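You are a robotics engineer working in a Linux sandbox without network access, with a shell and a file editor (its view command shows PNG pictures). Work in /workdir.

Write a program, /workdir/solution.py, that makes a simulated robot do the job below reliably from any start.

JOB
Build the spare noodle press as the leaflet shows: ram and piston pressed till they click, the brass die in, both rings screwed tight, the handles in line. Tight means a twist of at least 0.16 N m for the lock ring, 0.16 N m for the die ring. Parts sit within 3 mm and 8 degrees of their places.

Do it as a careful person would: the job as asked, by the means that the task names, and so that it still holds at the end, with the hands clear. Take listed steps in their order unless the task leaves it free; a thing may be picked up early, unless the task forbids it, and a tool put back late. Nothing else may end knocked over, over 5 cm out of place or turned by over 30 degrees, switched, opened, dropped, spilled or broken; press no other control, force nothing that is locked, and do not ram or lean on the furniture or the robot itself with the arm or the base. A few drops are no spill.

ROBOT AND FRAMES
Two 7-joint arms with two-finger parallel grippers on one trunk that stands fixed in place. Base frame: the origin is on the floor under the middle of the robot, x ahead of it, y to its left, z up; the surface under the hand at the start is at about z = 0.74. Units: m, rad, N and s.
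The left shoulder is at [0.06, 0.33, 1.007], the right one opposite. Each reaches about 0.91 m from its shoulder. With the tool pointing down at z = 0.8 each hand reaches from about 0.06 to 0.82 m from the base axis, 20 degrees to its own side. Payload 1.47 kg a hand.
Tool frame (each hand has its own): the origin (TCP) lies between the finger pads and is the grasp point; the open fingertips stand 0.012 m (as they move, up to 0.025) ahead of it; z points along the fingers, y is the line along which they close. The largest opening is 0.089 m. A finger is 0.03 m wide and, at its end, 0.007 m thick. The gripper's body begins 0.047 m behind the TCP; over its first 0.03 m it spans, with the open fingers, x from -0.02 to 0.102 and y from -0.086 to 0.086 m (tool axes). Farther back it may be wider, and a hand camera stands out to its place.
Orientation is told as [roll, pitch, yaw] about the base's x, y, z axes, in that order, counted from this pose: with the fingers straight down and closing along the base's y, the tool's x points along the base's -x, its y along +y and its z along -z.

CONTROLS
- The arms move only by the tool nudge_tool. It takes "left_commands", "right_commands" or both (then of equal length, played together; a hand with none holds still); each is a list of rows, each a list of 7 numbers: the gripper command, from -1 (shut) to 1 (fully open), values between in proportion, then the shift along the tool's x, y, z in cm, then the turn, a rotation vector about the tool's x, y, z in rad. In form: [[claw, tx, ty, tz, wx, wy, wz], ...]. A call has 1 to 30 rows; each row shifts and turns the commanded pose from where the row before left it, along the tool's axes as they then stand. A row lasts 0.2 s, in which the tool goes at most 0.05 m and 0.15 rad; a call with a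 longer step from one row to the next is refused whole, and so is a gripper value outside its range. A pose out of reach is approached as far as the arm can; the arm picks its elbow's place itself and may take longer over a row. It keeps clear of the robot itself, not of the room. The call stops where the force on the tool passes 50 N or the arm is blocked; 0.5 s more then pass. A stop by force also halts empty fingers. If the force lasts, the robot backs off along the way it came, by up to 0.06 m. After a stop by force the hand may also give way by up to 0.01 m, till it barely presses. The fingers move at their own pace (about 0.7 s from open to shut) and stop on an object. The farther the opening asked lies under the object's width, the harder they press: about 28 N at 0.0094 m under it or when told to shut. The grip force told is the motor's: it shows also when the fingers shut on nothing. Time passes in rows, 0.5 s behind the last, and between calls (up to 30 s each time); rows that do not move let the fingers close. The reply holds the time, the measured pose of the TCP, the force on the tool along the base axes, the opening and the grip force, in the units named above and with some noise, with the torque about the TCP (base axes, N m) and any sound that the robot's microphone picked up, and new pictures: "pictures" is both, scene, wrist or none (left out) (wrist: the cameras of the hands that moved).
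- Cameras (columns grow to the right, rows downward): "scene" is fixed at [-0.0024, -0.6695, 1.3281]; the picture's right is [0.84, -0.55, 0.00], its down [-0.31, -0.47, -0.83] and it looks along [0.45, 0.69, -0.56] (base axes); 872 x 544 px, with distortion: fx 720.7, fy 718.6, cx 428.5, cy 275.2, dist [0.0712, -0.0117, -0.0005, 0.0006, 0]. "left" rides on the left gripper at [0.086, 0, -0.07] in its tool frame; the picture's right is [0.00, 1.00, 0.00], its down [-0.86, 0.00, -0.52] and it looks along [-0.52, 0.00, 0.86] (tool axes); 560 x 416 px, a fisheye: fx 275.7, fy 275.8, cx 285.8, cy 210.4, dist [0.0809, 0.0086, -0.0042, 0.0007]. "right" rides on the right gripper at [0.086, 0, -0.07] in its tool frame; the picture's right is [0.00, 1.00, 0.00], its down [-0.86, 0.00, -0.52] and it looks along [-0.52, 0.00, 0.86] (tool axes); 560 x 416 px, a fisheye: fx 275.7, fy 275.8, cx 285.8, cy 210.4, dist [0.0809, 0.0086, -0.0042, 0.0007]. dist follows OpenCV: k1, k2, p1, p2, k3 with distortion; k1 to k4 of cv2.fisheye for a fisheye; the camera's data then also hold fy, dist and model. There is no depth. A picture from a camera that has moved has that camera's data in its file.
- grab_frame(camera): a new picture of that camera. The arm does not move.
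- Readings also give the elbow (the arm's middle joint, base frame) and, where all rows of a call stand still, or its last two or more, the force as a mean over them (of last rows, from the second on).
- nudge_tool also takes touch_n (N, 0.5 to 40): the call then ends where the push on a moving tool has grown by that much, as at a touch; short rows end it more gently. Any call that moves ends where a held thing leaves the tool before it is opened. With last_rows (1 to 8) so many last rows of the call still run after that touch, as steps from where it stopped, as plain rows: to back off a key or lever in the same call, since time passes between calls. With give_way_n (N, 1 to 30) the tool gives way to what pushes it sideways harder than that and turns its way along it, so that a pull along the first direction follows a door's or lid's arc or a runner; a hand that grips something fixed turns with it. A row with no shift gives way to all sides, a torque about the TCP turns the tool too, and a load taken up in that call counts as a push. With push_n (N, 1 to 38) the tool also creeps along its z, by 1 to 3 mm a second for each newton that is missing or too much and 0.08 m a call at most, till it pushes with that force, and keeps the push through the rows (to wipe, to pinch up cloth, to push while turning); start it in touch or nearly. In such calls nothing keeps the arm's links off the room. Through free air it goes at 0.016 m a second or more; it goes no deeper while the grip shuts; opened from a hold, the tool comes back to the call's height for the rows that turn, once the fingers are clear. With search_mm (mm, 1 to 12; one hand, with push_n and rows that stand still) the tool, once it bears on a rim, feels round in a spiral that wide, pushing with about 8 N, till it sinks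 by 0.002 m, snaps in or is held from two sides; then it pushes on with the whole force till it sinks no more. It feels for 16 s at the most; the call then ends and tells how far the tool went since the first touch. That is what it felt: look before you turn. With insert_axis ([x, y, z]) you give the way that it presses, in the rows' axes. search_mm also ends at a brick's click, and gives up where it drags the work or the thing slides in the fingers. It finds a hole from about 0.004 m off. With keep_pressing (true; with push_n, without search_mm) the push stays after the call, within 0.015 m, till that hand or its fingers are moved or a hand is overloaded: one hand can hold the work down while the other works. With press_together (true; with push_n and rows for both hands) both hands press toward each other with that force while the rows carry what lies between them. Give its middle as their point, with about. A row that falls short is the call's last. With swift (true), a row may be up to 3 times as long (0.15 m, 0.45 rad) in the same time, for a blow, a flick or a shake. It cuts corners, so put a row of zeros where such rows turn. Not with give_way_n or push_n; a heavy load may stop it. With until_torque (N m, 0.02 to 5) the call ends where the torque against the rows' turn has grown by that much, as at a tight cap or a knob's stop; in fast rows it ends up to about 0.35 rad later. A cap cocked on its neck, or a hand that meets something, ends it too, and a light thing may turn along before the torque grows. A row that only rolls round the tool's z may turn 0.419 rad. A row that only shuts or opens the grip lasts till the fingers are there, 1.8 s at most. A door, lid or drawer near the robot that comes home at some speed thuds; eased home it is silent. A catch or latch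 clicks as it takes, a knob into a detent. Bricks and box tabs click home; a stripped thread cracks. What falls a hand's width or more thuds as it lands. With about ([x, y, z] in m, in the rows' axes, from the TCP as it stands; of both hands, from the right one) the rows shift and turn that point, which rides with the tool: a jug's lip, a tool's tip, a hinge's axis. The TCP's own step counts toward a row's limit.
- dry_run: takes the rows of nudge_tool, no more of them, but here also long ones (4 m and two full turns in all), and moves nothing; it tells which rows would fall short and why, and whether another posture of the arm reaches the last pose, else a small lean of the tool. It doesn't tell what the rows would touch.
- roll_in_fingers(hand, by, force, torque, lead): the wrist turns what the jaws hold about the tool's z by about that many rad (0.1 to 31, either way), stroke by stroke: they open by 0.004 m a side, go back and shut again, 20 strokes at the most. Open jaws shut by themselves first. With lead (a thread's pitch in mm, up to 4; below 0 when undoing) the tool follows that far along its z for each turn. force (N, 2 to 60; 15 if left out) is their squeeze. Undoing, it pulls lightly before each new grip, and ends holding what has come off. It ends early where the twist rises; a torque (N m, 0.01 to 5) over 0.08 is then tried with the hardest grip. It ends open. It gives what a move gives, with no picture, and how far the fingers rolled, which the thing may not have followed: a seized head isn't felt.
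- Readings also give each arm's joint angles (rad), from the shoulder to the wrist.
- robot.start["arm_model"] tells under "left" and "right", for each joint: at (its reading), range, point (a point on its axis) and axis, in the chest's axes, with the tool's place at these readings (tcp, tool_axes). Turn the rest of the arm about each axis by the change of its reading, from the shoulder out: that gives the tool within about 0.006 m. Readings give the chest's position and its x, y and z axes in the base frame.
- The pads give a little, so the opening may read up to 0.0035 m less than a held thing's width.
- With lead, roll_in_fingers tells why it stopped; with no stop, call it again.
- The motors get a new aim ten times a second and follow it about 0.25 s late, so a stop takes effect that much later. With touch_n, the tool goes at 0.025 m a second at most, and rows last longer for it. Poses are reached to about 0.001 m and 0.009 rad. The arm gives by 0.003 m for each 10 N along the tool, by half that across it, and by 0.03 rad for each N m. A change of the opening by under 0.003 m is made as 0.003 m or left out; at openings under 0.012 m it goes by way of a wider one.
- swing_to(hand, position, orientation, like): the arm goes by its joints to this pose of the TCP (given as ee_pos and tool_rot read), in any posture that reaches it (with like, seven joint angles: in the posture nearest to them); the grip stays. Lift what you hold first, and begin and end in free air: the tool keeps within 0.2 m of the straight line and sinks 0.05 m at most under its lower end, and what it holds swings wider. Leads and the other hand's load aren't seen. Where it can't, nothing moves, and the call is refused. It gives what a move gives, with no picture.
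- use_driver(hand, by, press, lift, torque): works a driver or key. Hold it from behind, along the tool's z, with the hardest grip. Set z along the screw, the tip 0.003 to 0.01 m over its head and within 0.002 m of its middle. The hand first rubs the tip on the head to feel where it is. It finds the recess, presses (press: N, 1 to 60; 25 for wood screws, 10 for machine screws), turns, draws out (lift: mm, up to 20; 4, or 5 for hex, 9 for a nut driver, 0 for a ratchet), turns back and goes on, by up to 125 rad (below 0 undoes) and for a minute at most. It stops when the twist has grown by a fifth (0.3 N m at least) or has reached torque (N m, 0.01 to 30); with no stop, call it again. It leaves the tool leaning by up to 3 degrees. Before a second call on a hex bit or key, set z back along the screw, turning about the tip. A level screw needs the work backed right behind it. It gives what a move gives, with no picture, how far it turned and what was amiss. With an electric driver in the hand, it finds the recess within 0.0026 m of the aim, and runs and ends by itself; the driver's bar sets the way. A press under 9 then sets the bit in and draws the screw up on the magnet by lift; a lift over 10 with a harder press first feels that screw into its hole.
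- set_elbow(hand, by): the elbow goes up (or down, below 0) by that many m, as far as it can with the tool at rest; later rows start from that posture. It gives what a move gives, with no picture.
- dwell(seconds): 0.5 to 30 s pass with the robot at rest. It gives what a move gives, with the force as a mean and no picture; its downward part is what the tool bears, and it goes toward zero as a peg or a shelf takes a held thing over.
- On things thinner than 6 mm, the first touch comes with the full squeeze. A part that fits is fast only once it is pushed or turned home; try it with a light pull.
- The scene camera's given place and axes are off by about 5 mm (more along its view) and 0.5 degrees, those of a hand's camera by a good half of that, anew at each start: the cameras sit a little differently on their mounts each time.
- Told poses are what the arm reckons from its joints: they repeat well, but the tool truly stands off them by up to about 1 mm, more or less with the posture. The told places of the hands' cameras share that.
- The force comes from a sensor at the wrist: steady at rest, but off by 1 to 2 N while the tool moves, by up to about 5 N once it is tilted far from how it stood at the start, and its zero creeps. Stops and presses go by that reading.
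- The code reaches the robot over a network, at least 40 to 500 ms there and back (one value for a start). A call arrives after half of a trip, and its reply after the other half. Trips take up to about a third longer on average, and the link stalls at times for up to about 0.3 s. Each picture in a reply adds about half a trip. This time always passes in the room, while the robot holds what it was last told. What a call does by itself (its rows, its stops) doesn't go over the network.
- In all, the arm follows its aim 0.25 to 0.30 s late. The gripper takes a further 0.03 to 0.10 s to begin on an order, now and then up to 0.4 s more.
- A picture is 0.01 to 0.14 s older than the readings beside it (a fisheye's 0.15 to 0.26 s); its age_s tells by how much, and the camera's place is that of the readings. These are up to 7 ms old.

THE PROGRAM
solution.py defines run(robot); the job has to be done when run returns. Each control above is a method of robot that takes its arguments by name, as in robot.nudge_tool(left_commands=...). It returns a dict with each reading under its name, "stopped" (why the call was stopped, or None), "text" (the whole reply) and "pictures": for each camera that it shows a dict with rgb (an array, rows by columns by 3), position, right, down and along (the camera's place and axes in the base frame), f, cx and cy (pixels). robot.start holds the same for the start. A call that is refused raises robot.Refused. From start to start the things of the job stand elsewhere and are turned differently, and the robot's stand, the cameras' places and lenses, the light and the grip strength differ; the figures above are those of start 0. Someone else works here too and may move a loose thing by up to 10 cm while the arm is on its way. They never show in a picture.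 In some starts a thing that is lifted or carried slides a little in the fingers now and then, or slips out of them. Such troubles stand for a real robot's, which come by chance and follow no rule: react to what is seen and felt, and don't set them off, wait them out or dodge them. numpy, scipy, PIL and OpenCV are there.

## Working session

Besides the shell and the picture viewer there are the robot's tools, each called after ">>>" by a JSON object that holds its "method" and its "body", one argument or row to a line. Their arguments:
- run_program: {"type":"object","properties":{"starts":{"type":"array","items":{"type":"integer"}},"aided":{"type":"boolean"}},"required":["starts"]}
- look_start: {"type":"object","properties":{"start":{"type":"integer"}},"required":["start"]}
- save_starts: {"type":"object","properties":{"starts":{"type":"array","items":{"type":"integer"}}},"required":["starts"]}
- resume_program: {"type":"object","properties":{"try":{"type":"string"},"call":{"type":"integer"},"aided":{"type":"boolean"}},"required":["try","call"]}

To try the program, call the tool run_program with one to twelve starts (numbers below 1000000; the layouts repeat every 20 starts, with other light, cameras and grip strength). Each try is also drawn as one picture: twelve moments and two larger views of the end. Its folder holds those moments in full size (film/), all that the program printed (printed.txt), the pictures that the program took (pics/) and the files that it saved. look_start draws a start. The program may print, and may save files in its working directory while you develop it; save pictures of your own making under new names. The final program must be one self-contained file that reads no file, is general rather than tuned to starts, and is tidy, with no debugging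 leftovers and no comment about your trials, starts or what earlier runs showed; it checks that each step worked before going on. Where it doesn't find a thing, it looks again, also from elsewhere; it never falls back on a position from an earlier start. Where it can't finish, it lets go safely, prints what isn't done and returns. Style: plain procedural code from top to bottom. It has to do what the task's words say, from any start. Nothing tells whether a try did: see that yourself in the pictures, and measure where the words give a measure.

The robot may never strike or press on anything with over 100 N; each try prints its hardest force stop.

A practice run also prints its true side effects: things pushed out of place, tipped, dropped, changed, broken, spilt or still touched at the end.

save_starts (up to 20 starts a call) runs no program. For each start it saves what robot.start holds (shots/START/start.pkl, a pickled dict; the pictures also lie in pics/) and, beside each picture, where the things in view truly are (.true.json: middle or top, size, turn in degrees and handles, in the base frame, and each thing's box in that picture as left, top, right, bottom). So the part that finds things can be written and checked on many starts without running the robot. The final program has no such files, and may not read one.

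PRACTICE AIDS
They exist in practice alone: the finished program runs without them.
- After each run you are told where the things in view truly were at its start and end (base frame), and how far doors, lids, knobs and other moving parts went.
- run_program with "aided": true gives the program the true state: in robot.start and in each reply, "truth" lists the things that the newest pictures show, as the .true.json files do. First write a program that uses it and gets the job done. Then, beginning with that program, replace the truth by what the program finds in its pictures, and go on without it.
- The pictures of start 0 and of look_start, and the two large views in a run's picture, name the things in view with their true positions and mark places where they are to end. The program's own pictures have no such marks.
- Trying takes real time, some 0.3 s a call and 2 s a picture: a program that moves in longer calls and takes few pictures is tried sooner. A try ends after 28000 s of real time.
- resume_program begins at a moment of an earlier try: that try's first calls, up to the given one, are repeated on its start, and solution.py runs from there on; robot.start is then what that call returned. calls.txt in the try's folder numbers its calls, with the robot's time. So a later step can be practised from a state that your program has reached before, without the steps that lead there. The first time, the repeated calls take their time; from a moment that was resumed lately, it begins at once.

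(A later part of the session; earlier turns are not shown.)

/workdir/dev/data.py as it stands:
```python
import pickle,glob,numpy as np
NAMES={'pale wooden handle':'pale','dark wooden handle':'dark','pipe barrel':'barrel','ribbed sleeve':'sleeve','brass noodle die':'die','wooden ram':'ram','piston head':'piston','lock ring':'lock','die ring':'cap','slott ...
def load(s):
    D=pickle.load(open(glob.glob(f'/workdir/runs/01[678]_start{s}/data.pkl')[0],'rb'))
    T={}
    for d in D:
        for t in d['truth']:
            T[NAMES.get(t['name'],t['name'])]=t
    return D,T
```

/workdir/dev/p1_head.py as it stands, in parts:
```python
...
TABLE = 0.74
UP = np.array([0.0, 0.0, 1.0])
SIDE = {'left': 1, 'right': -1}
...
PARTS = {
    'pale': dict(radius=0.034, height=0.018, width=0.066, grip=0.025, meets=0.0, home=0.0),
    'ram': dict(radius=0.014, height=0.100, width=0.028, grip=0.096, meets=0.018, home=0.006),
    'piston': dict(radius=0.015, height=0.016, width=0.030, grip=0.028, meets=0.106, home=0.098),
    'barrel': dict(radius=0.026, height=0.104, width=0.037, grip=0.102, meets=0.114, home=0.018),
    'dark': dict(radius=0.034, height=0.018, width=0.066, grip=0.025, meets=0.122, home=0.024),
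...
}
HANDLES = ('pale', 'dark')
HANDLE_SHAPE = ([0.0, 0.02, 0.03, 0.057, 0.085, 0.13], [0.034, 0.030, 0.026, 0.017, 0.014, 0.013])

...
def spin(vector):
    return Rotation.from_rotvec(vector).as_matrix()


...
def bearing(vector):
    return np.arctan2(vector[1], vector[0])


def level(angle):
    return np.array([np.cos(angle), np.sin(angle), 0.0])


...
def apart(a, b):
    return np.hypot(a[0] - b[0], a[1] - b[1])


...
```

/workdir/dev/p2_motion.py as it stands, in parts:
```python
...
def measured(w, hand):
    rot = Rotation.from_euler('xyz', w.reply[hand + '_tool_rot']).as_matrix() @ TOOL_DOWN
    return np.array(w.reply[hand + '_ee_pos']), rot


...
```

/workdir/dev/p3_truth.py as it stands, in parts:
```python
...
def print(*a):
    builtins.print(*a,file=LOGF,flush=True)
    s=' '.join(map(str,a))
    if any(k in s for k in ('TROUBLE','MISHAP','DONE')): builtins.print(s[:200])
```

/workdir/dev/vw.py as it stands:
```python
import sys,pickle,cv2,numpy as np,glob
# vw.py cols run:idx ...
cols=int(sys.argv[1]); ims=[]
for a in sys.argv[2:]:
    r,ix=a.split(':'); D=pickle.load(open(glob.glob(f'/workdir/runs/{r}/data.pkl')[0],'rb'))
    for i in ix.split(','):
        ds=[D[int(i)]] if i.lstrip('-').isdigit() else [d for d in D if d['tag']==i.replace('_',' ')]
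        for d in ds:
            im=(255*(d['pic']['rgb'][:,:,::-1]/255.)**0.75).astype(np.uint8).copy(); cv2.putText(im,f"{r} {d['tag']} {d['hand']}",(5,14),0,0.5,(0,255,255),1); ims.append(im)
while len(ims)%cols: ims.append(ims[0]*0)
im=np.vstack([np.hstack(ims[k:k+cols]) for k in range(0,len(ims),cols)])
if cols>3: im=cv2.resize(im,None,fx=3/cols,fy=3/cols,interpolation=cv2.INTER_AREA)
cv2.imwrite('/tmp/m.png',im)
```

View /tmp/a.png

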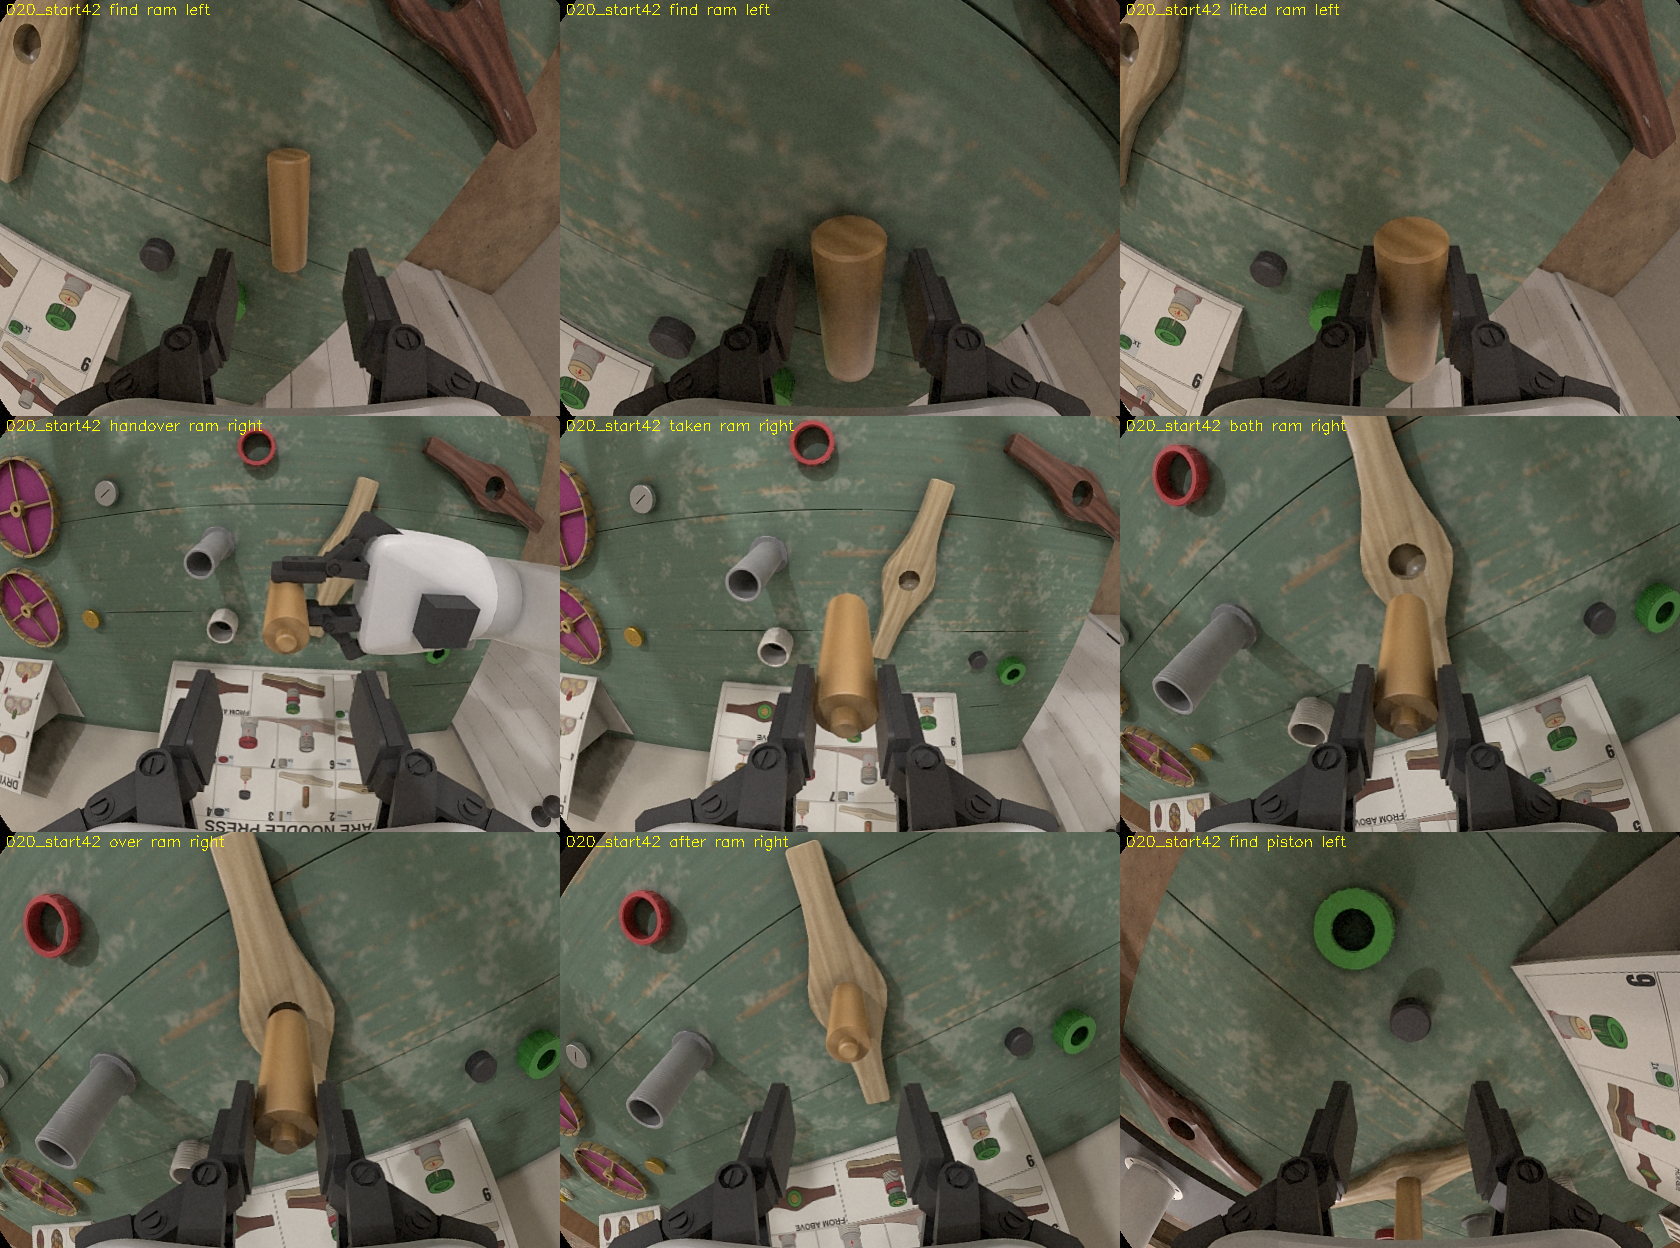

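View /tmp/b.png

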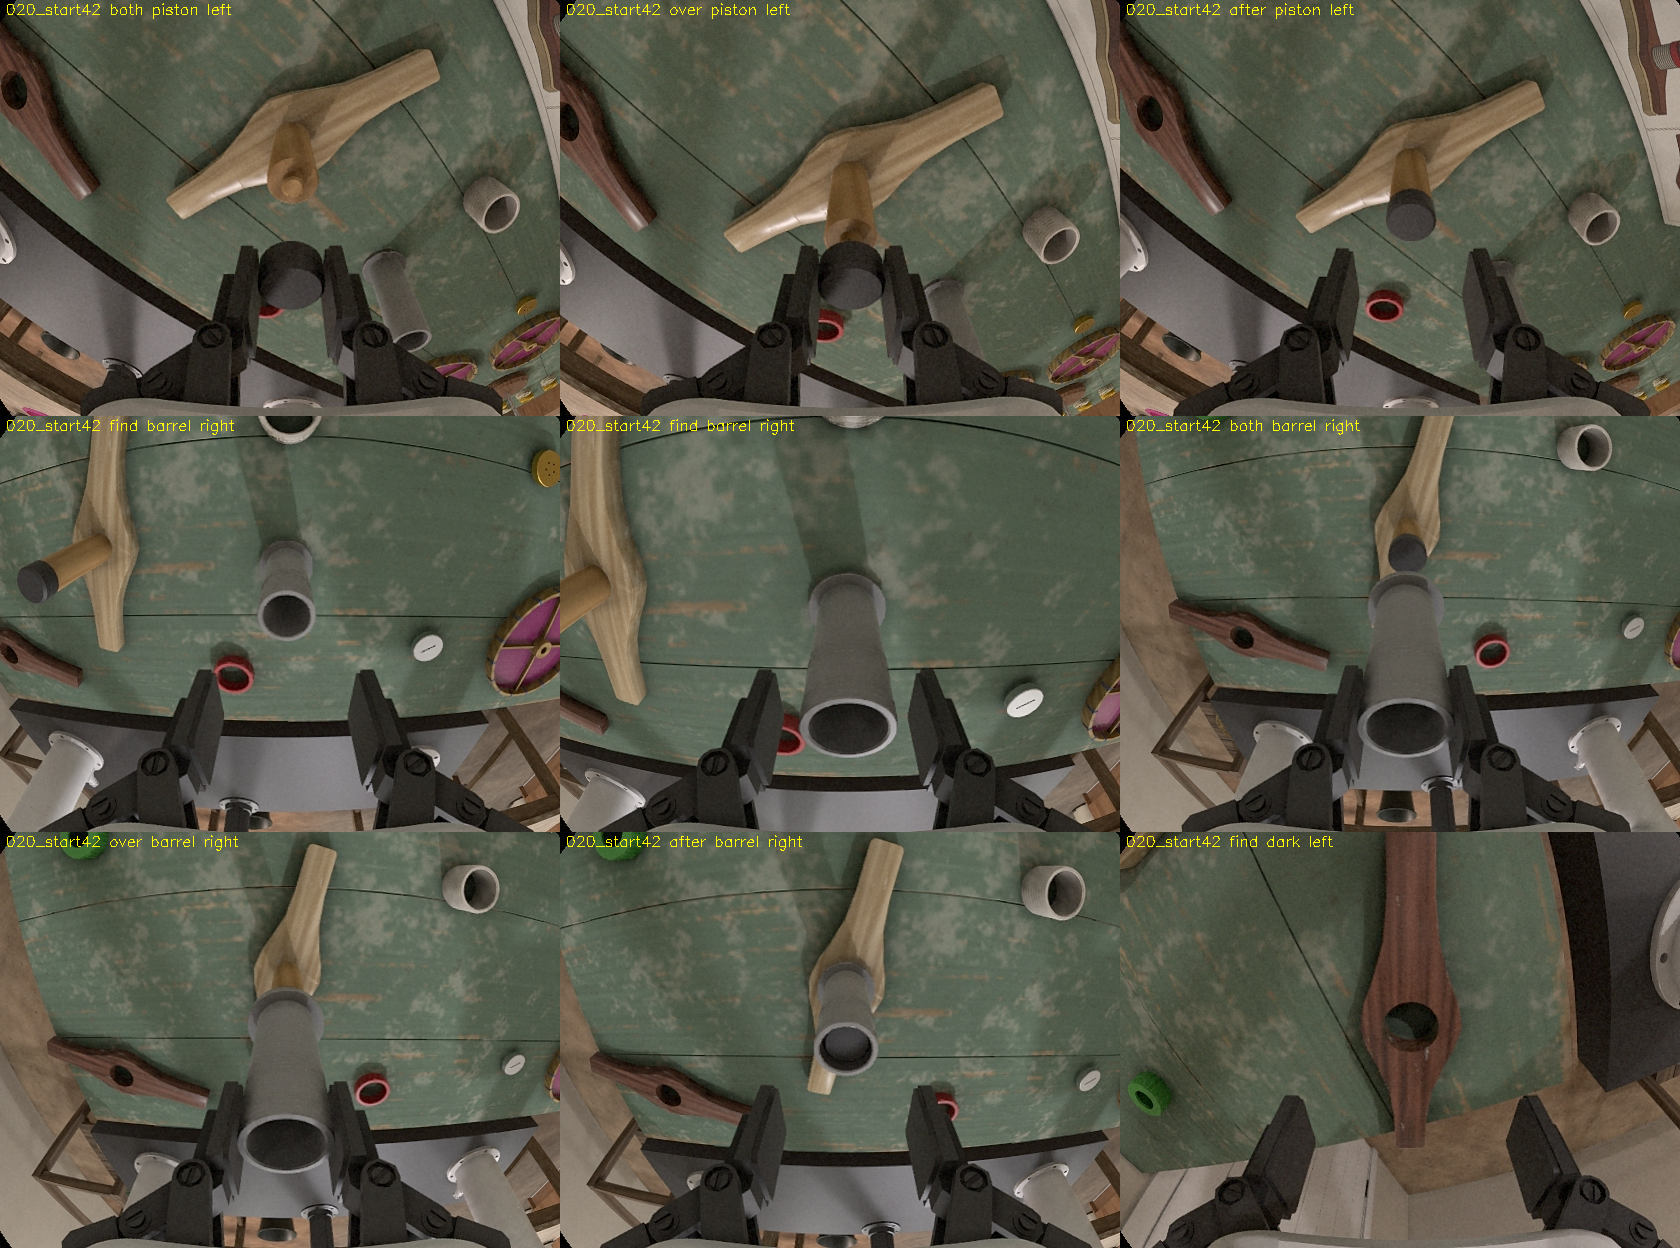

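```bash
cd /workdir/dev && python - <<'E'
from data import *
np.set_printoptions(precision=3,suppress=True,linewidth=200)
D,T=load(20)
for i,d in enumerate(D[:13]): print(i,d['hand'],d['pos'],round(np.degrees(np.arctan2(d['R'][1,0],d['R'][0,0]))),d['R'][2,2].round(2))
print(D[0].keys(), {k:v for k,v in D[0]['pic'].items() if k!='rgb'})
E
python vw.py 3 020_start42:35,36,37,42,44,49,50,51,52 && cp /tmp/m.png /tmp/a.png && python vw.py 3 020_start42:53,56,58,60,62,67,69,71,73 && cp /tmp/m.png /tmp/b.png
```

```text
0 left [0.579 0.24  1.05 ] -180 -1.0
1 left [0.36 0.24 1.05] -180 -1.0
2 left [0.44 0.16 1.05] -120 -1.0
3 left [0.44  0.161 1.05 ] -30 -1.0
4 left [0.439 0.16  1.05 ] 60 -1.0
5 left [0.44 0.16 0.9 ] 60 -1.0
6 left [0.44 0.16 0.9 ] -30 -1.0
7 left [0.44 0.16 0.9 ] -120 -1.0
8 left [0.44 0.16 0.93] -30 -0.9
9 left [0.439 0.16  0.931] -30 -0.9
10 left [0.44 0.16 0.93] -30 -0.9
11 left [0.441 0.161 0.93 ] -30 -0.9
12 right [ 0.58 -0.24  1.05] -180 -1.0
dict_keys(['tag', 'hand', 'pos', 'R', 'cmd', 'pic', 'truth', 'q', 'gap']) {'position': array([0.493, 0.24 , 1.12 ]), 'right': array([-0.004,  1.   , -0.002]), 'down': array([0.855, 0.005, 0.52 ]), 'along': array([ 0.52 ,  0.001, -0.855]), 'f': 275.7, 'cx': 285.8, 'cy': 210.4, 'fy': 275.8, 'dist': array([ 0.081,  0.009, -0.004,  0.001]), 'model': 'fisheye', 'age_s': 0.202}
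```

View /tmp/a.png

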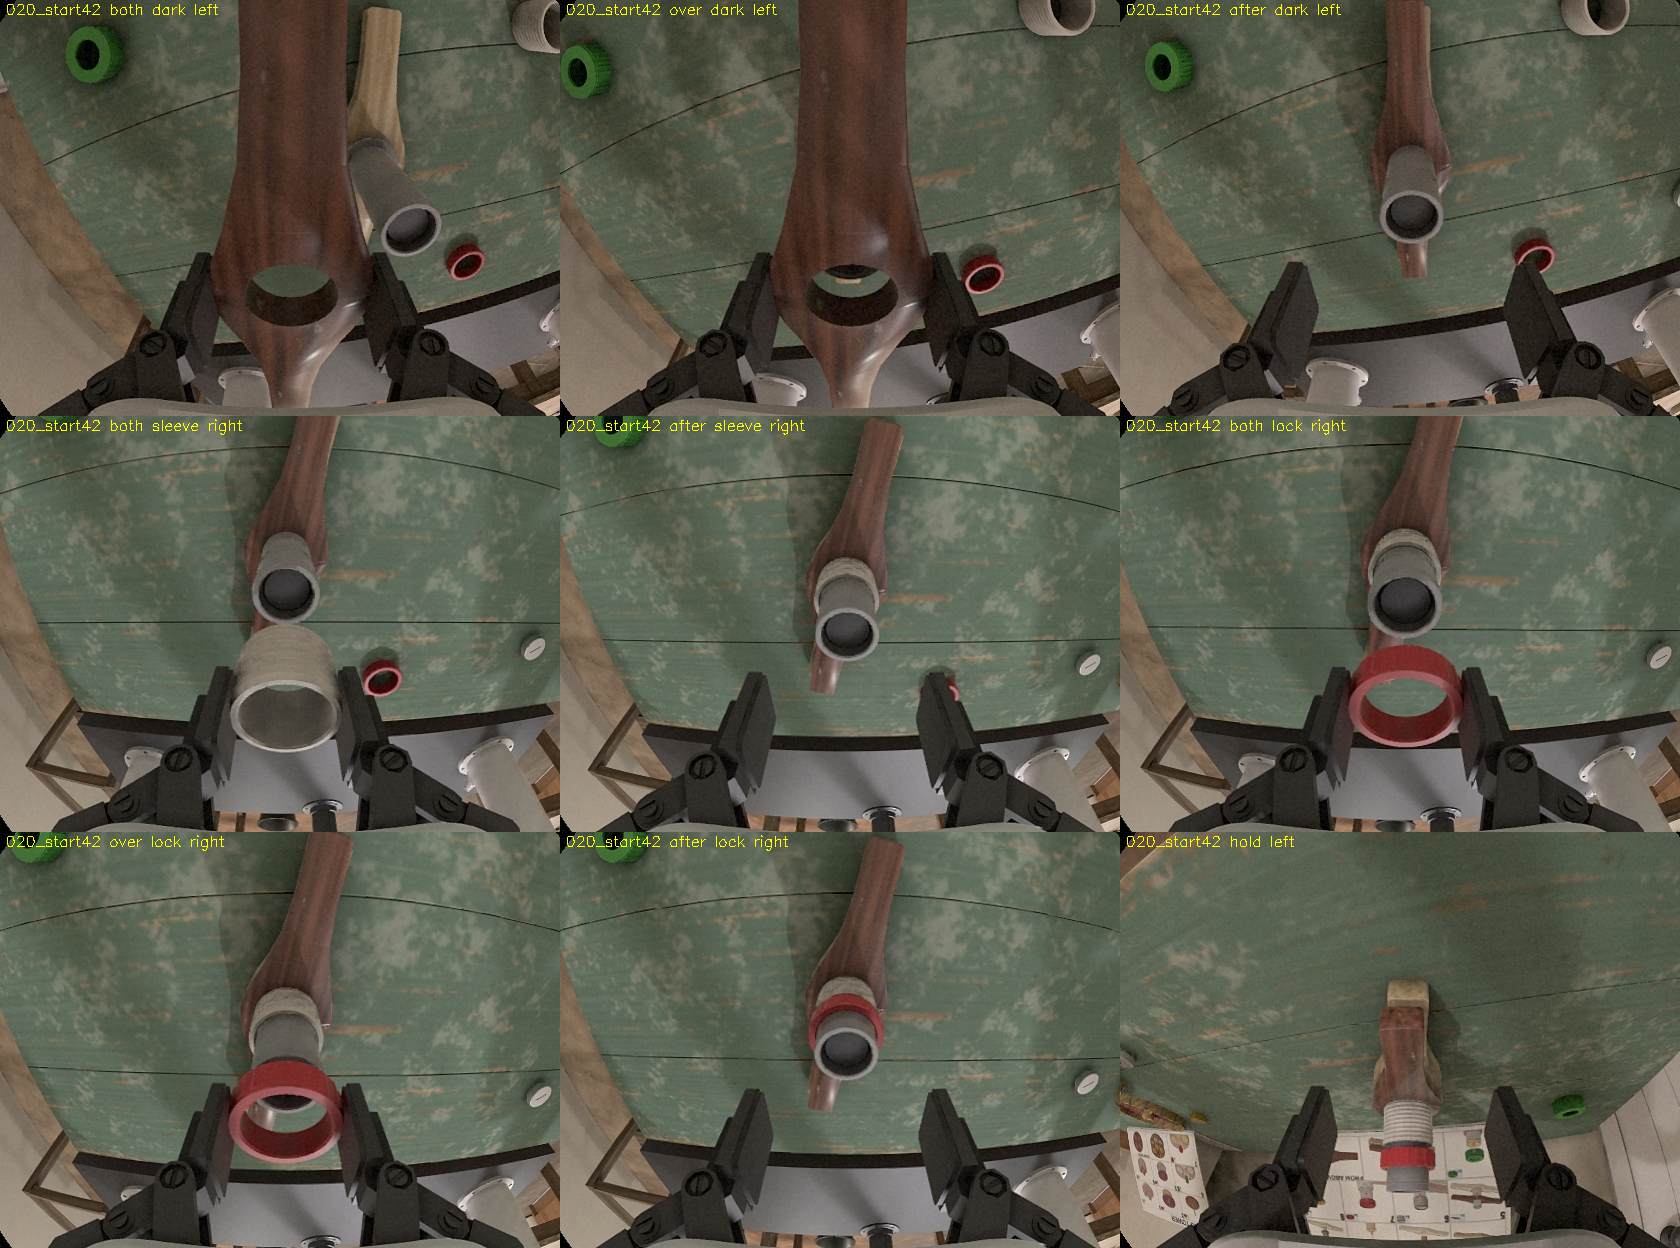

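View /tmp/b.png

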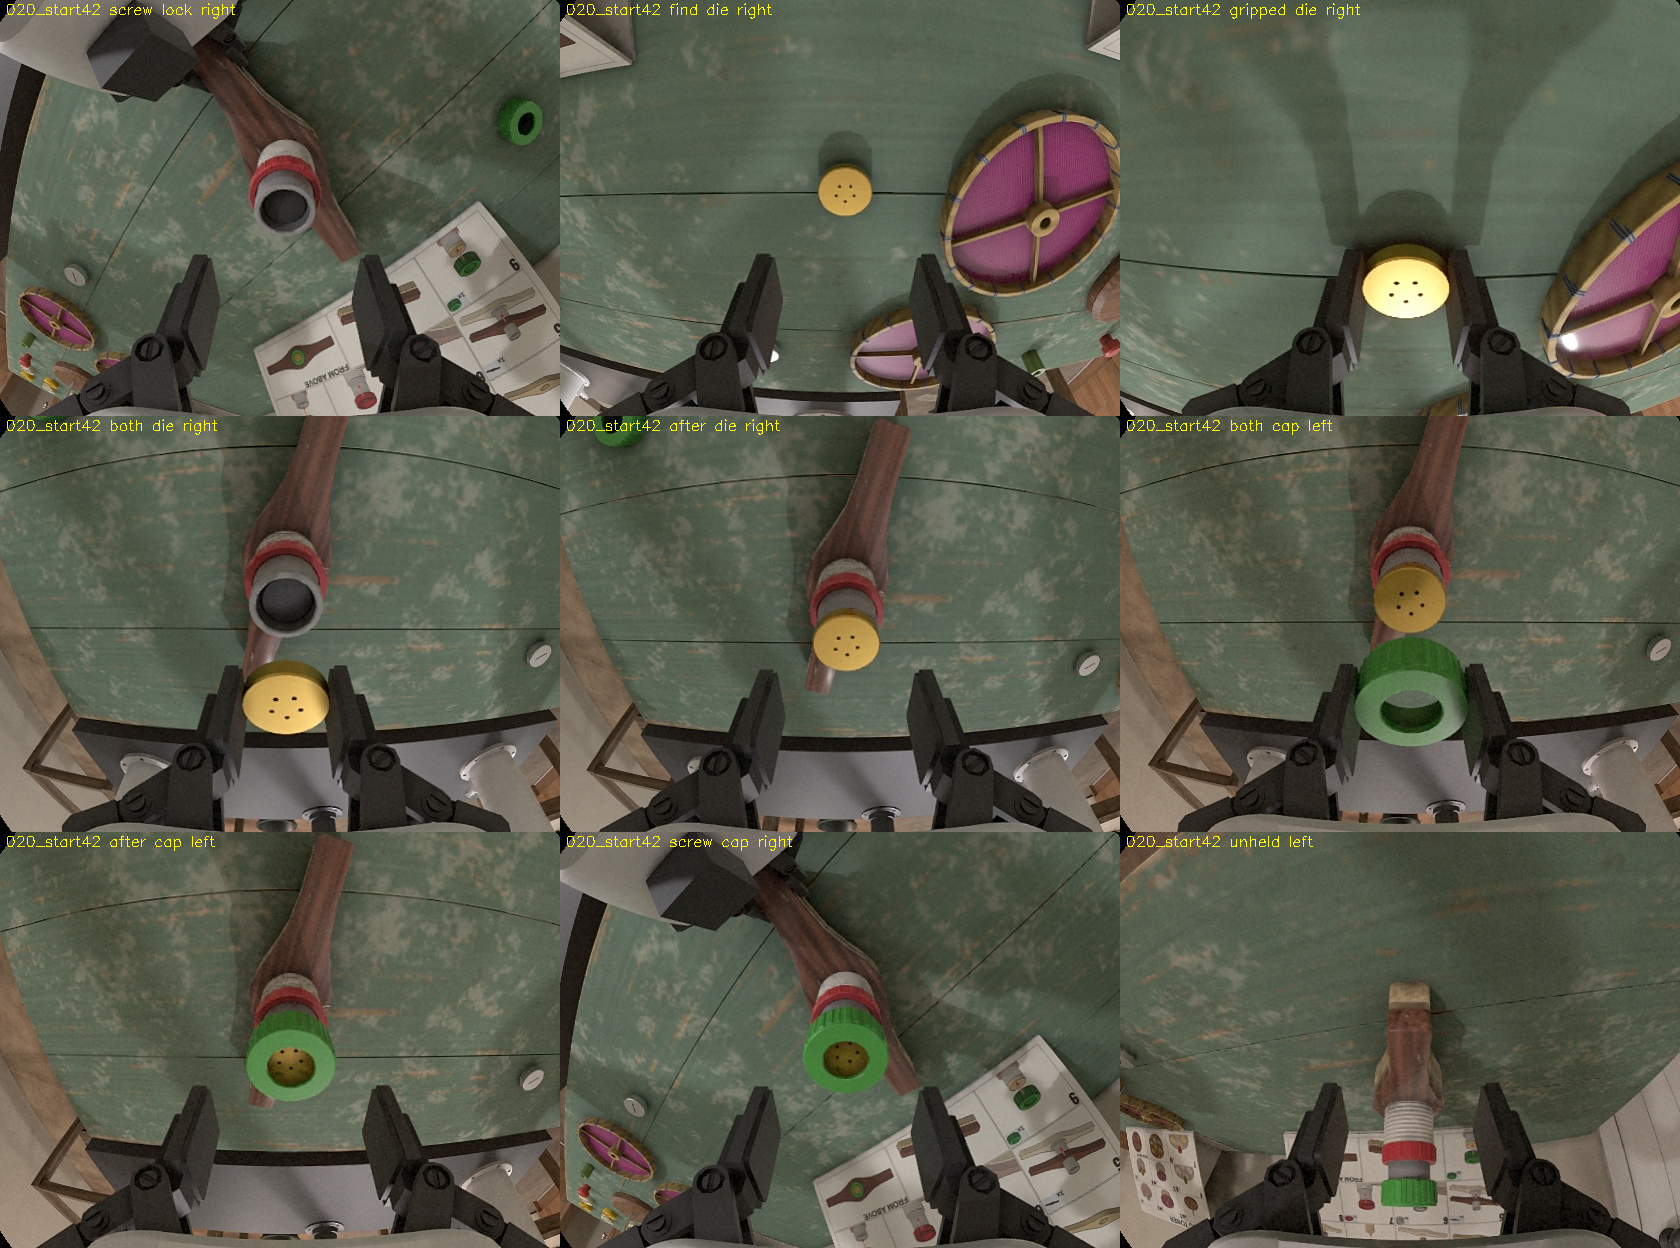

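```bash
cd /workdir/dev && python - <<'E'
s=open('p1_head.py').read()
s=s.replace("""HANDLES = ('pale', 'dark')
""","""# cylinders from the foot up: bottom, top, radius, bore
SHAPES = {
    'pale': [(0, 0.006, 0.033, 0), (0.006, 0.018, 0.033, 0.0142)],
    'ram': [(0, 0.092, 0.014, 0), (0.092, 0.100, 0.0055, 0)],
    'piston': [(0, 0.009, 0.015, 0.0057), (0.009, 0.016, 0.015, 0)],
    'barrel': [(0, 0.006, 0.026, 0.0155), (0.006, 0.104, 0.0185, 0.0155)],
    'dark': [(0, 0.018, 0.033, 0.0192)],
    'sleeve': [(0, 0.038, 0.023, 0.019)],
    'lock': [(0, 0.016, 0.0245, 0.019)],
    'die': [(0, 0.006, 0.015, 0), (0.006, 0.015, 0.019, 0)],
    'cap': [(0, 0.018, 0.024, 0.0195), (0.018, 0.022, 0.024, 0.013)],
}
# log(red / green), log(blue / green) and log brightness, all counted from the table's
COLOURS = {
    'pale': (0.33, -0.11, 0.39), 'ram': (0.46, -0.30, 0.2), 'piston': (0.19, 0.17, -0.59),
    'barrel': (0.18, 0.14, 0.0), 'dark': (0.53, 0.03, -0.21), 'sleeve': (0.21, 0.12, 0.54),
    'lock': (1.11, 0.19, -0.1), 'die': (0.46, -0.77, 0.0), 'cap': (-0.61, -0.72, -0.08),
    'paper': (0.22, 0.12, 0.7),
}
HANDLES = ('pale', 'dark')
""")
open('p1_head.py','w').write(s)
E
cat > p3_camera.py <<'E'

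# ---------------------------------------------------------------- the hand cameras

def told_camera(w, hand):
    """A hand camera's lens, and its place in the tool frame as the robot tells it."""
    picture = w.reply['pictures'][hand]
    pos, rot = measured(w, hand)
    axes = np.array([picture['right'], picture['down'], picture['along']]).T
    return SimpleNamespace(lens=picture, offset=rot.T @ (picture['position'] - pos),
                           axes=Rotation.from_matrix(rot.T @ axes).as_matrix(), tint=np.zeros(3, np.float32))


def eye(view):
    pos, rot = view.tool
    return pos + rot @ view.camera.offset, rot @ view.camera.axes


def project(view, points):
    """The pixels that show these points of the base frame."""
    lens = view.camera.lens
    origin, axes = eye(view)
    local = (points - origin) @ axes
    sideways = np.hypot(local[..., 0], local[..., 1]) + 1e-12
    angle = np.arctan2(sideways, local[..., 2])
    scale = angle * np.polyval([*lens['dist'][::-1], 1], angle ** 2) / sideways
    return local[..., :2] * scale[..., None] * [lens['f'], lens['fy']] + [lens['cx'], lens['cy']]


def sample(image, pixels):
    grid = np.clip(pixels, -9, 9999).astype(np.float32).reshape(len(pixels), -1, 2)
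    return cv2.remap(image, grid, None, cv2.INTER_LINEAR).reshape(pixels.shape[:-1] + image.shape[2:])


def fill(mask, view, points, value):
    cv2.fillConvexPoly(mask, cv2.convexHull(np.round(8 * project(view, points)).astype(np.int32)), value, shift=3)


def make_view(camera, tool, gap, rgb):
    """A picture as colours counted from the table's, with a mask of what the gripper doesn't hide."""
    logs = np.log(cv2.GaussianBlur(rgb.astype(np.float32), (0, 0), 0.7) + 4)
    colour = np.dstack([logs[..., 0] - logs[..., 1], logs[..., 2] - logs[..., 1], logs.mean(axis=2)]) - camera.tint
    view = SimpleNamespace(camera=camera, tool=tool, colour=colour, clear=np.zeros(rgb.shape[:2], np.float32))
    view.clear[3:385, 3:-3] = 1
    half = gap / 2
    finger = [(half, 0.023), (half + 0.012, 0.023), (half + 0.018, -0.005), (half, -0.047)]
    linkage = [(half + 0.003, -0.005), (half + 0.024, -0.005), (0.095, -0.04), (0.095, -0.06), (0.02, -0.06)]
    for side in (1, -1):
        for piece in (finger, linkage):
            corners = np.array([(x, side * y, z) for y, z in piece for x in (-0.017, 0.017)])
            fill(view.clear, view, tool[0] + corners @ tool[1].T, 0)
    return view


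def table_grid(corner, size, step):
    x, y = np.meshgrid(corner[0] + np.arange(0, size[0], step), corner[1] + np.arange(0, size[1], step), indexing='ij')
    return np.dstack([x, y, np.full(x.shape, TABLE)])


def tableness(view):
    """For each pixel, from 0 to 1, how much it looks like the table."""
    chroma = cv2.GaussianBlur(view.colour[..., :2], (0, 0), 1.0)
    return np.clip((0.22 - np.hypot(chroma[..., 0], chroma[..., 1])) / 0.1, 0, 1)


def table_pattern(view, grid):
    """The table's pattern as seen from above, and a mask of where this view shows it."""
    pixels = project(view, grid)
    light = sample(view.colour, pixels)[..., 2]
    pattern = cv2.GaussianBlur(light, (0, 0), 0.8) - cv2.GaussianBlur(light, (0, 0), 6)
    shown = sample(tableness(view) * view.clear, pixels) > 0.1
    return np.clip(128 + 400 * pattern, 0, 255).astype(np.uint8), cv2.erode(shown.astype(np.uint8), np.ones((21, 21)))


def match_rays(views, grid, levels):
    """Finds the same spots of the table in pairs of views: (view, rays, other view, rays)."""
    tops = [table_pattern(view, grid) for view in views]
    matches = []
    for i, j in zip(*np.triu_indices(len(views), 1)):
        (first, first_shown), (second, second_shown) = tops[i], tops[j]
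        spots = cv2.goodFeaturesToTrack(first, 60, 0.05, 12, mask=first_shown & second_shown, blockSize=9)
        if spots is None:
            continue
        there, found, _ = cv2.calcOpticalFlowPyrLK(first, second, spots, None, winSize=(21, 21), maxLevel=levels)
        back = cv2.calcOpticalFlowPyrLK(second, first, there, None, winSize=(21, 21), maxLevel=levels)[0]
        good = (found[:, 0] > 0) & (np.linalg.norm(back - spots, axis=2)[:, 0] < 0.3)
        match = []
        for view, cells in ((views[i], spots), (views[j], there)):
            origin, axes = eye(view)
            match += [view, (grid[0, 0] + cells[good, 0] @ [grid[0, 1] - grid[0, 0], grid[1, 0] - grid[0, 0]] - origin) @ axes]
        matches.append(match)
    return matches


def table_hits(view, rays):
    origin, axes = eye(view)
    rays = rays @ axes.T
    return origin[:2] + rays[:, :2] * (TABLE - origin[2]) / rays[:, 2:]


def calibrate(camera, views):
    """Corrects a camera's colour cast, and its mount so that all views agree on the table's pattern."""
    grid = table_grid(views[-1].tool[0] - 0.25, (0.5, 0.5), 0.001)
    middle = grid[150:350:4, 100:400:4]
    seen = [sample(view.colour, project(view, middle))[sample(view.clear, project(view, middle)) == 1] for view in views]
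    camera.tint = np.median(np.vstack(seen), axis=0)
    for view in views:
        view.colour -= camera.tint
    offset, axes, change = camera.offset, camera.axes, np.zeros(6)

    def misfit(millis):
        camera.offset, camera.axes = offset + millis[:3] / 1000, spin(millis[3:] / 1000) @ axes
        gaps = [(table_hits(one, rays) - table_hits(other, other_rays)).ravel() for one, rays, other, other_rays in matches]
        return np.concatenate([0.05 * millis, *(1000 * gap for gap in gaps)])

    for levels in (2, 1):
        matches = match_rays(views, grid, levels)
        change = least_squares(misfit, change, loss='cauchy', f_scale=0.5).x
        errors = abs(misfit(change))
    return len(errors) > 200 and np.median(errors) < 0.6
E
cat > p4_fit.py <<'E'

# ---------------------------------------------------------------- fitting parts to pictures

def solid(name, local):
    """Whether these points, given in the part's frame, lie within it."""
    x, y, z = np.moveaxis(local, -1, 0)
    radial = np.hypot(x, y)
    result = np.zeros(z.shape, bool)
    for bottom, top, radius, bore in SHAPES[name]:
        within = abs(y) < np.interp(abs(x), *HANDLE_SHAPE, right=0) if name in HANDLES else radial < radius
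        result |= within & (radial >= bore) & (z > bottom) & (z < top)
    return result


def circle(radius, z, count=41):
    angles = np.linspace(0, 2 * np.pi, count)
    return np.c_[radius * np.cos(angles), radius * np.sin(angles), np.full(count, z)]


def contours(name, viewpoint):
    """The curves that a part shows to a viewpoint, all in the part's frame."""
    rims, curves = set(), []
    for bottom, top, radius, bore in SHAPES[name]:
        rims ^= {(bore, bottom), (bore, top)}
        if name not in HANDLES:
            rims ^= {(radius, bottom), (radius, top)}
            spread = np.arccos(min(1, radius / np.hypot(*viewpoint[:2])))
            heights = np.linspace(bottom, top, 3 + int((top - bottom) / 0.005))
            curves += [radius * level(bearing(viewpoint) + side * spread) + np.outer(heights, UP) for side in (1, -1)]
    if name in HANDLES:
        along = np.linspace(-0.13, 0.13, 27)
        for side in (1, -1):
            for z in (0.002, 0.016):
                curves.append(np.c_[along, side * np.interp(abs(along), *HANDLE_SHAPE), np.full(27, z)])
                curves.append(np.linspace([side * 0.13, -0.01, z], [side * 0.13, 0.01, z], 6))
    return curves + [circle(radius, z) for radius, z in sorted(rims) if radius > 0]


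def visible_edges(view, name, pose, others):
    """Points on the part's contours that this view can see, and the contours' direction at each."""
    origin = eye(view)[0]
    curves = [pose[0] + curve @ pose[1].T for curve in contours(name, pose[1].T @ (origin - pose[0]))]
    points = np.vstack([curve[1:] for curve in curves])
    tangents = np.vstack([np.gradient(curve, axis=0)[1:] for curve in curves])
    shown = sample(view.clear, project(view, points)) == 1
    sight = (origin - points) / np.linalg.norm(origin - points, axis=1, keepdims=True)
    rays = points[:, None] + sight[:, None] * np.arange(0.002, 0.12, 0.002)[:, None]
    for other, (pos, rot) in {**others, name: pose}.items():
        shown &= ~solid(other, (rays - pos) @ rot).any(axis=1)
    return points[shown], tangents[shown]


def edge_profiles(view, points, tangents):
    """How sharply the colour changes across each contour point, at ACROSS pixels from it."""
    pixels = project(view, points)
    along = project(view, points + 0.1 * tangents) - pixels
    along /= np.linalg.norm(along, axis=1, keepdims=True) + 1e-12
    normals = along[:, ::-1] * [1, -1]
    steps = np.r_[ACROSS[0] - 0.5, ACROSS, ACROSS[-1] + 0.5]
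    taps = pixels[:, None, None] + steps[:, None, None] * normals[:, None, None] + np.array([[-2], [0], [2]]) * along[:, None, None]
    colours = sample(view.colour, taps).mean(axis=2)
    change = np.linalg.norm(colours[:, 2:] - colours[:, :-2], axis=2)
    shown = sample(view.clear, taps[:, 1:-1, 1]) == 1
    return np.where(shown, change / (change + 0.12), 0.2), normals


def fit(views, name, pose, freedom, others=None):
    """Moves a part till its contours lie on edges; returns the pose and the edges' mean strength.

    Each row of freedom is a likely motion: a shift, and a turn about the part's middle.
    """
    random = np.random.default_rng(0)
    freedom, start, total = np.array(freedom, float), pose, np.zeros(len(freedom))
    middle = PARTS[name]['height'] / 2 * UP
    for spread in (1.3, 0.3):
        profiles, slopes = [], []
        for view in views:
            points, tangents = visible_edges(view, name, pose, others or {})
            if len(points) > 10:
                profile, normals = edge_profiles(view, points, tangents)
                motions = freedom[:, None, :3] + np.cross(freedom[:, None, 3:], points - pose[0] - pose[1] @ middle)
                slopes.append(((project(view, points + 0.01 * motions) - project(view, points)) * normals).sum(axis=2) / 0.01)
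                profiles.append(profile)
        if not profiles:
            return pose, 0.0
        profiles, slopes = np.vstack(profiles), np.hstack(slopes)
        rows = np.arange(len(profiles), dtype=np.float32)
        best, scatter = np.zeros(len(freedom)), spread ** 2 * np.eye(len(freedom))
        for count in (2500, 400, 300, 200, 200):
            tries = np.vstack([best, random.multivariate_normal(best, scatter, count)])
            columns = np.clip((tries @ slopes - ACROSS[0]) / 0.5, 0, len(ACROSS) - 1).astype(np.float32)
            strengths = cv2.remap(profiles, columns, np.tile(rows, (len(tries), 1)), cv2.INTER_LINEAR).mean(axis=1)
            ranked = np.argsort(0.004 * ((total + tries) ** 2).sum(axis=1) - strengths)[:20]
            best, strength = tries[ranked[0]], strengths[ranked[0]]
            scatter = (tries[ranked] - best).T @ (tries[ranked] - best) / 20
        total = total + best
        motion = total @ freedom
        rot = spin(motion[3:]) @ start[1]
        pose = (start[0] + start[1] @ middle + motion[:3] - rot @ middle, rot)
    return pose, strength


def on_table(shift, turn=0.0):
    """The freedom of a part to slide and turn on a level surface."""
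    return [[shift, 0, 0, 0, 0, 0], [0, shift, 0, 0, 0, 0]] + [[0, 0, 0, 0, 0, turn]] * (turn > 0)
E
echo "ACROSS = np.arange(-30, 30.1, 0.5)" >> p1_head.py
cat > off.py <<'E'
import pickle,glob,os,time
for f in ('p1_head','p2_motion','p3_camera','p4_fit','p5_find'):
    if os.path.exists(f'/workdir/dev/{f}.py'): exec(compile(open(f'/workdir/dev/{f}.py').read(),f,'exec'))
from data import NAMES
np.set_printoptions(precision=2,suppress=True,linewidth=200)
def tpose(n,t):
    c=np.array(t['centre']); R=spin(UP*np.radians(t['yaw']))
    if 60<t['tilt']<120: R=R@spin([np.pi/2,0,0])
    if t['tilt']>=120: R=R@spin([np.pi,0,0])
    return c-R[:,2]*PARTS[n]['height']/2,R
def mid(n,p): return p[0]+p[1][:,2]*PARTS[n]['height']/2
def cam_of(d):
    p=d['pic']; A=np.array([p['right'],p['down'],p['along']]).T
    return SimpleNamespace(lens={k:v for k,v in p.items() if k!='rgb'},offset=d['R'].T@(p['position']-d['pos']),axes=Rotation.from_matrix(d['R'].T@A).as_matrix(),tint=np.zeros(3,np.float32))
def view_of(C,d): return make_view(C[d['hand']],(d['pos'],d['R']),d['gap'],d['pic']['rgb'])
def loadrun(r):
    D=pickle.load(open(glob.glob(f'/workdir/runs/{r}/data.pkl')[0],'rb'))
    for d in D:
        if isinstance(d.get('truth'),list): d['truth']={NAMES.get(t['name'],t['name']):t for t in d['truth']}
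    return D
def cams(r,D):
    fn='/tmp/cal_'+r.replace('*','x').replace('?','x')+'.pkl'
    if os.path.exists(fn): return pickle.load(open(fn,'rb'))
    C={}
    for h in SIDE:
        L=[d for d in D if d['hand']==h]; C[h]=cam_of(L[0])
        if len(D)==24: L=L[2:8]
        else:
            L=[d for d in L if d['pos'][2]>0.84 and d['tag'].split()[0] in('survey','find','after')][:12]
            L.sort(key=lambda d:-apart(d['pos'],[.45,0]))
        o=C[h].offset; ok=calibrate(C[h],[view_of(C,d) for d in L]); print(r,h,ok,len(L),1000*(C[h].offset-o),C[h].tint)
    pickle.dump(C,open(fn,'wb')); return C
def overlay(d,v,items,z=3,size=140,others={}):
    im=(255*(d['pic']['rgb'][:,:,::-1]/255.)**0.7).astype(np.uint8).copy(); im[v.clear==0]//=2
    c=project(v,mid(*items[0][:2])[None])[0]; x0,y0=c-size/2
    M=np.array([[z,0,-z*x0],[0,z,-z*y0]]); im=cv2.warpAffine(im,M,(int(size*z),)*2,flags=cv2.INTER_CUBIC)
    for n,p,col in items:
        P,_=visible_edges(v,n,p,others)
        if len(P):
            for u in project(v,P): cv2.circle(im,tuple(((u-[x0,y0])*z).round().astype(int).tolist()),1,col,-1)
    cv2.putText(im,d['tag'],(4,14),0,.5,(0,255,255),1)
    return im
def mont(ims,cols,fn='/tmp/m.png'):
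    ims=list(ims)
    while len(ims)%cols: ims.append(ims[0]*0)
    cv2.imwrite(fn,np.vstack([np.hstack(ims[k:k+cols]) for k in range(0,len(ims),cols)]))
E
cat > t5.py <<'E'
from off import *
r='020_start42'; D=loadrun(r); C=cams(r,D); ims=[]
for i in (9,19,25,32,39,46,57,64,14,21,28,60):
    d=D[i]; n=d['tag'].split()[1]; v=view_of(C,d)
    if d['tag'].startswith('both'): n={'ram':'pale','piston':'ram','barrel':'piston','die':'barrel'}[n]
    p=tpose(n,d['truth'][n]); t=time.time()
    oth={k:tpose(k,t) for k,t in d['truth'].items() if k in PARTS and k!=n}
    q,s=fit([v],n,p,on_table(.003,.05 if n in HANDLES or abs(p[1][2,2])<.5 else 0),oth)
    print(d['tag'],n,1000*(q[0]-p[0]),s)
    ims.append(overlay(d,v,[(n,q,(255,255,0))],z=2.4 if n not in HANDLES else 1.2,size=175 if n not in HANDLES else 350,others=oth))
mont(ims,4)
E
time python t5.py
```

```text
020_start42 left True 11 [ 1.95 -2.46  0.4 ] [-0.06 -0.26  4.15]
020_start42 right True 12 [ 1.59 -0.28  1.87] [-0.11 -0.22  4.26]
find ram ram [ 1.34 -0.32  0.  ] 0.5939317
gripped piston piston [1.02 1.08 0.  ] 0.49753028
find barrel barrel [ 0.34 -0.45  0.  ] 0.57029855
find dark dark [0.56 0.19 0.  ] 0.6786921
find sleeve sleeve [ 0.12 -0.64  0.  ] 0.5407706
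find lock lock [-0.64 -0.19  0.  ] 0.6947341
find die die [-0.6  -0.63  0.  ] 0.74889314
find cap cap [ 0.28 -0.2   0.  ] 0.6855177
both ram pale [ 0.75 -0.12  0.  ] 0.6976802
both piston ram [-0.14 -0.23  0.  ] 0.47323748
both barrel piston [-0.29 -0.31  0.  ] 0.6430267
both die barrel [ 0.46 -0.88  0.  ] 0.6447248
real	0m2.682s
user	0m3.442s
sys	0m0.323s
```

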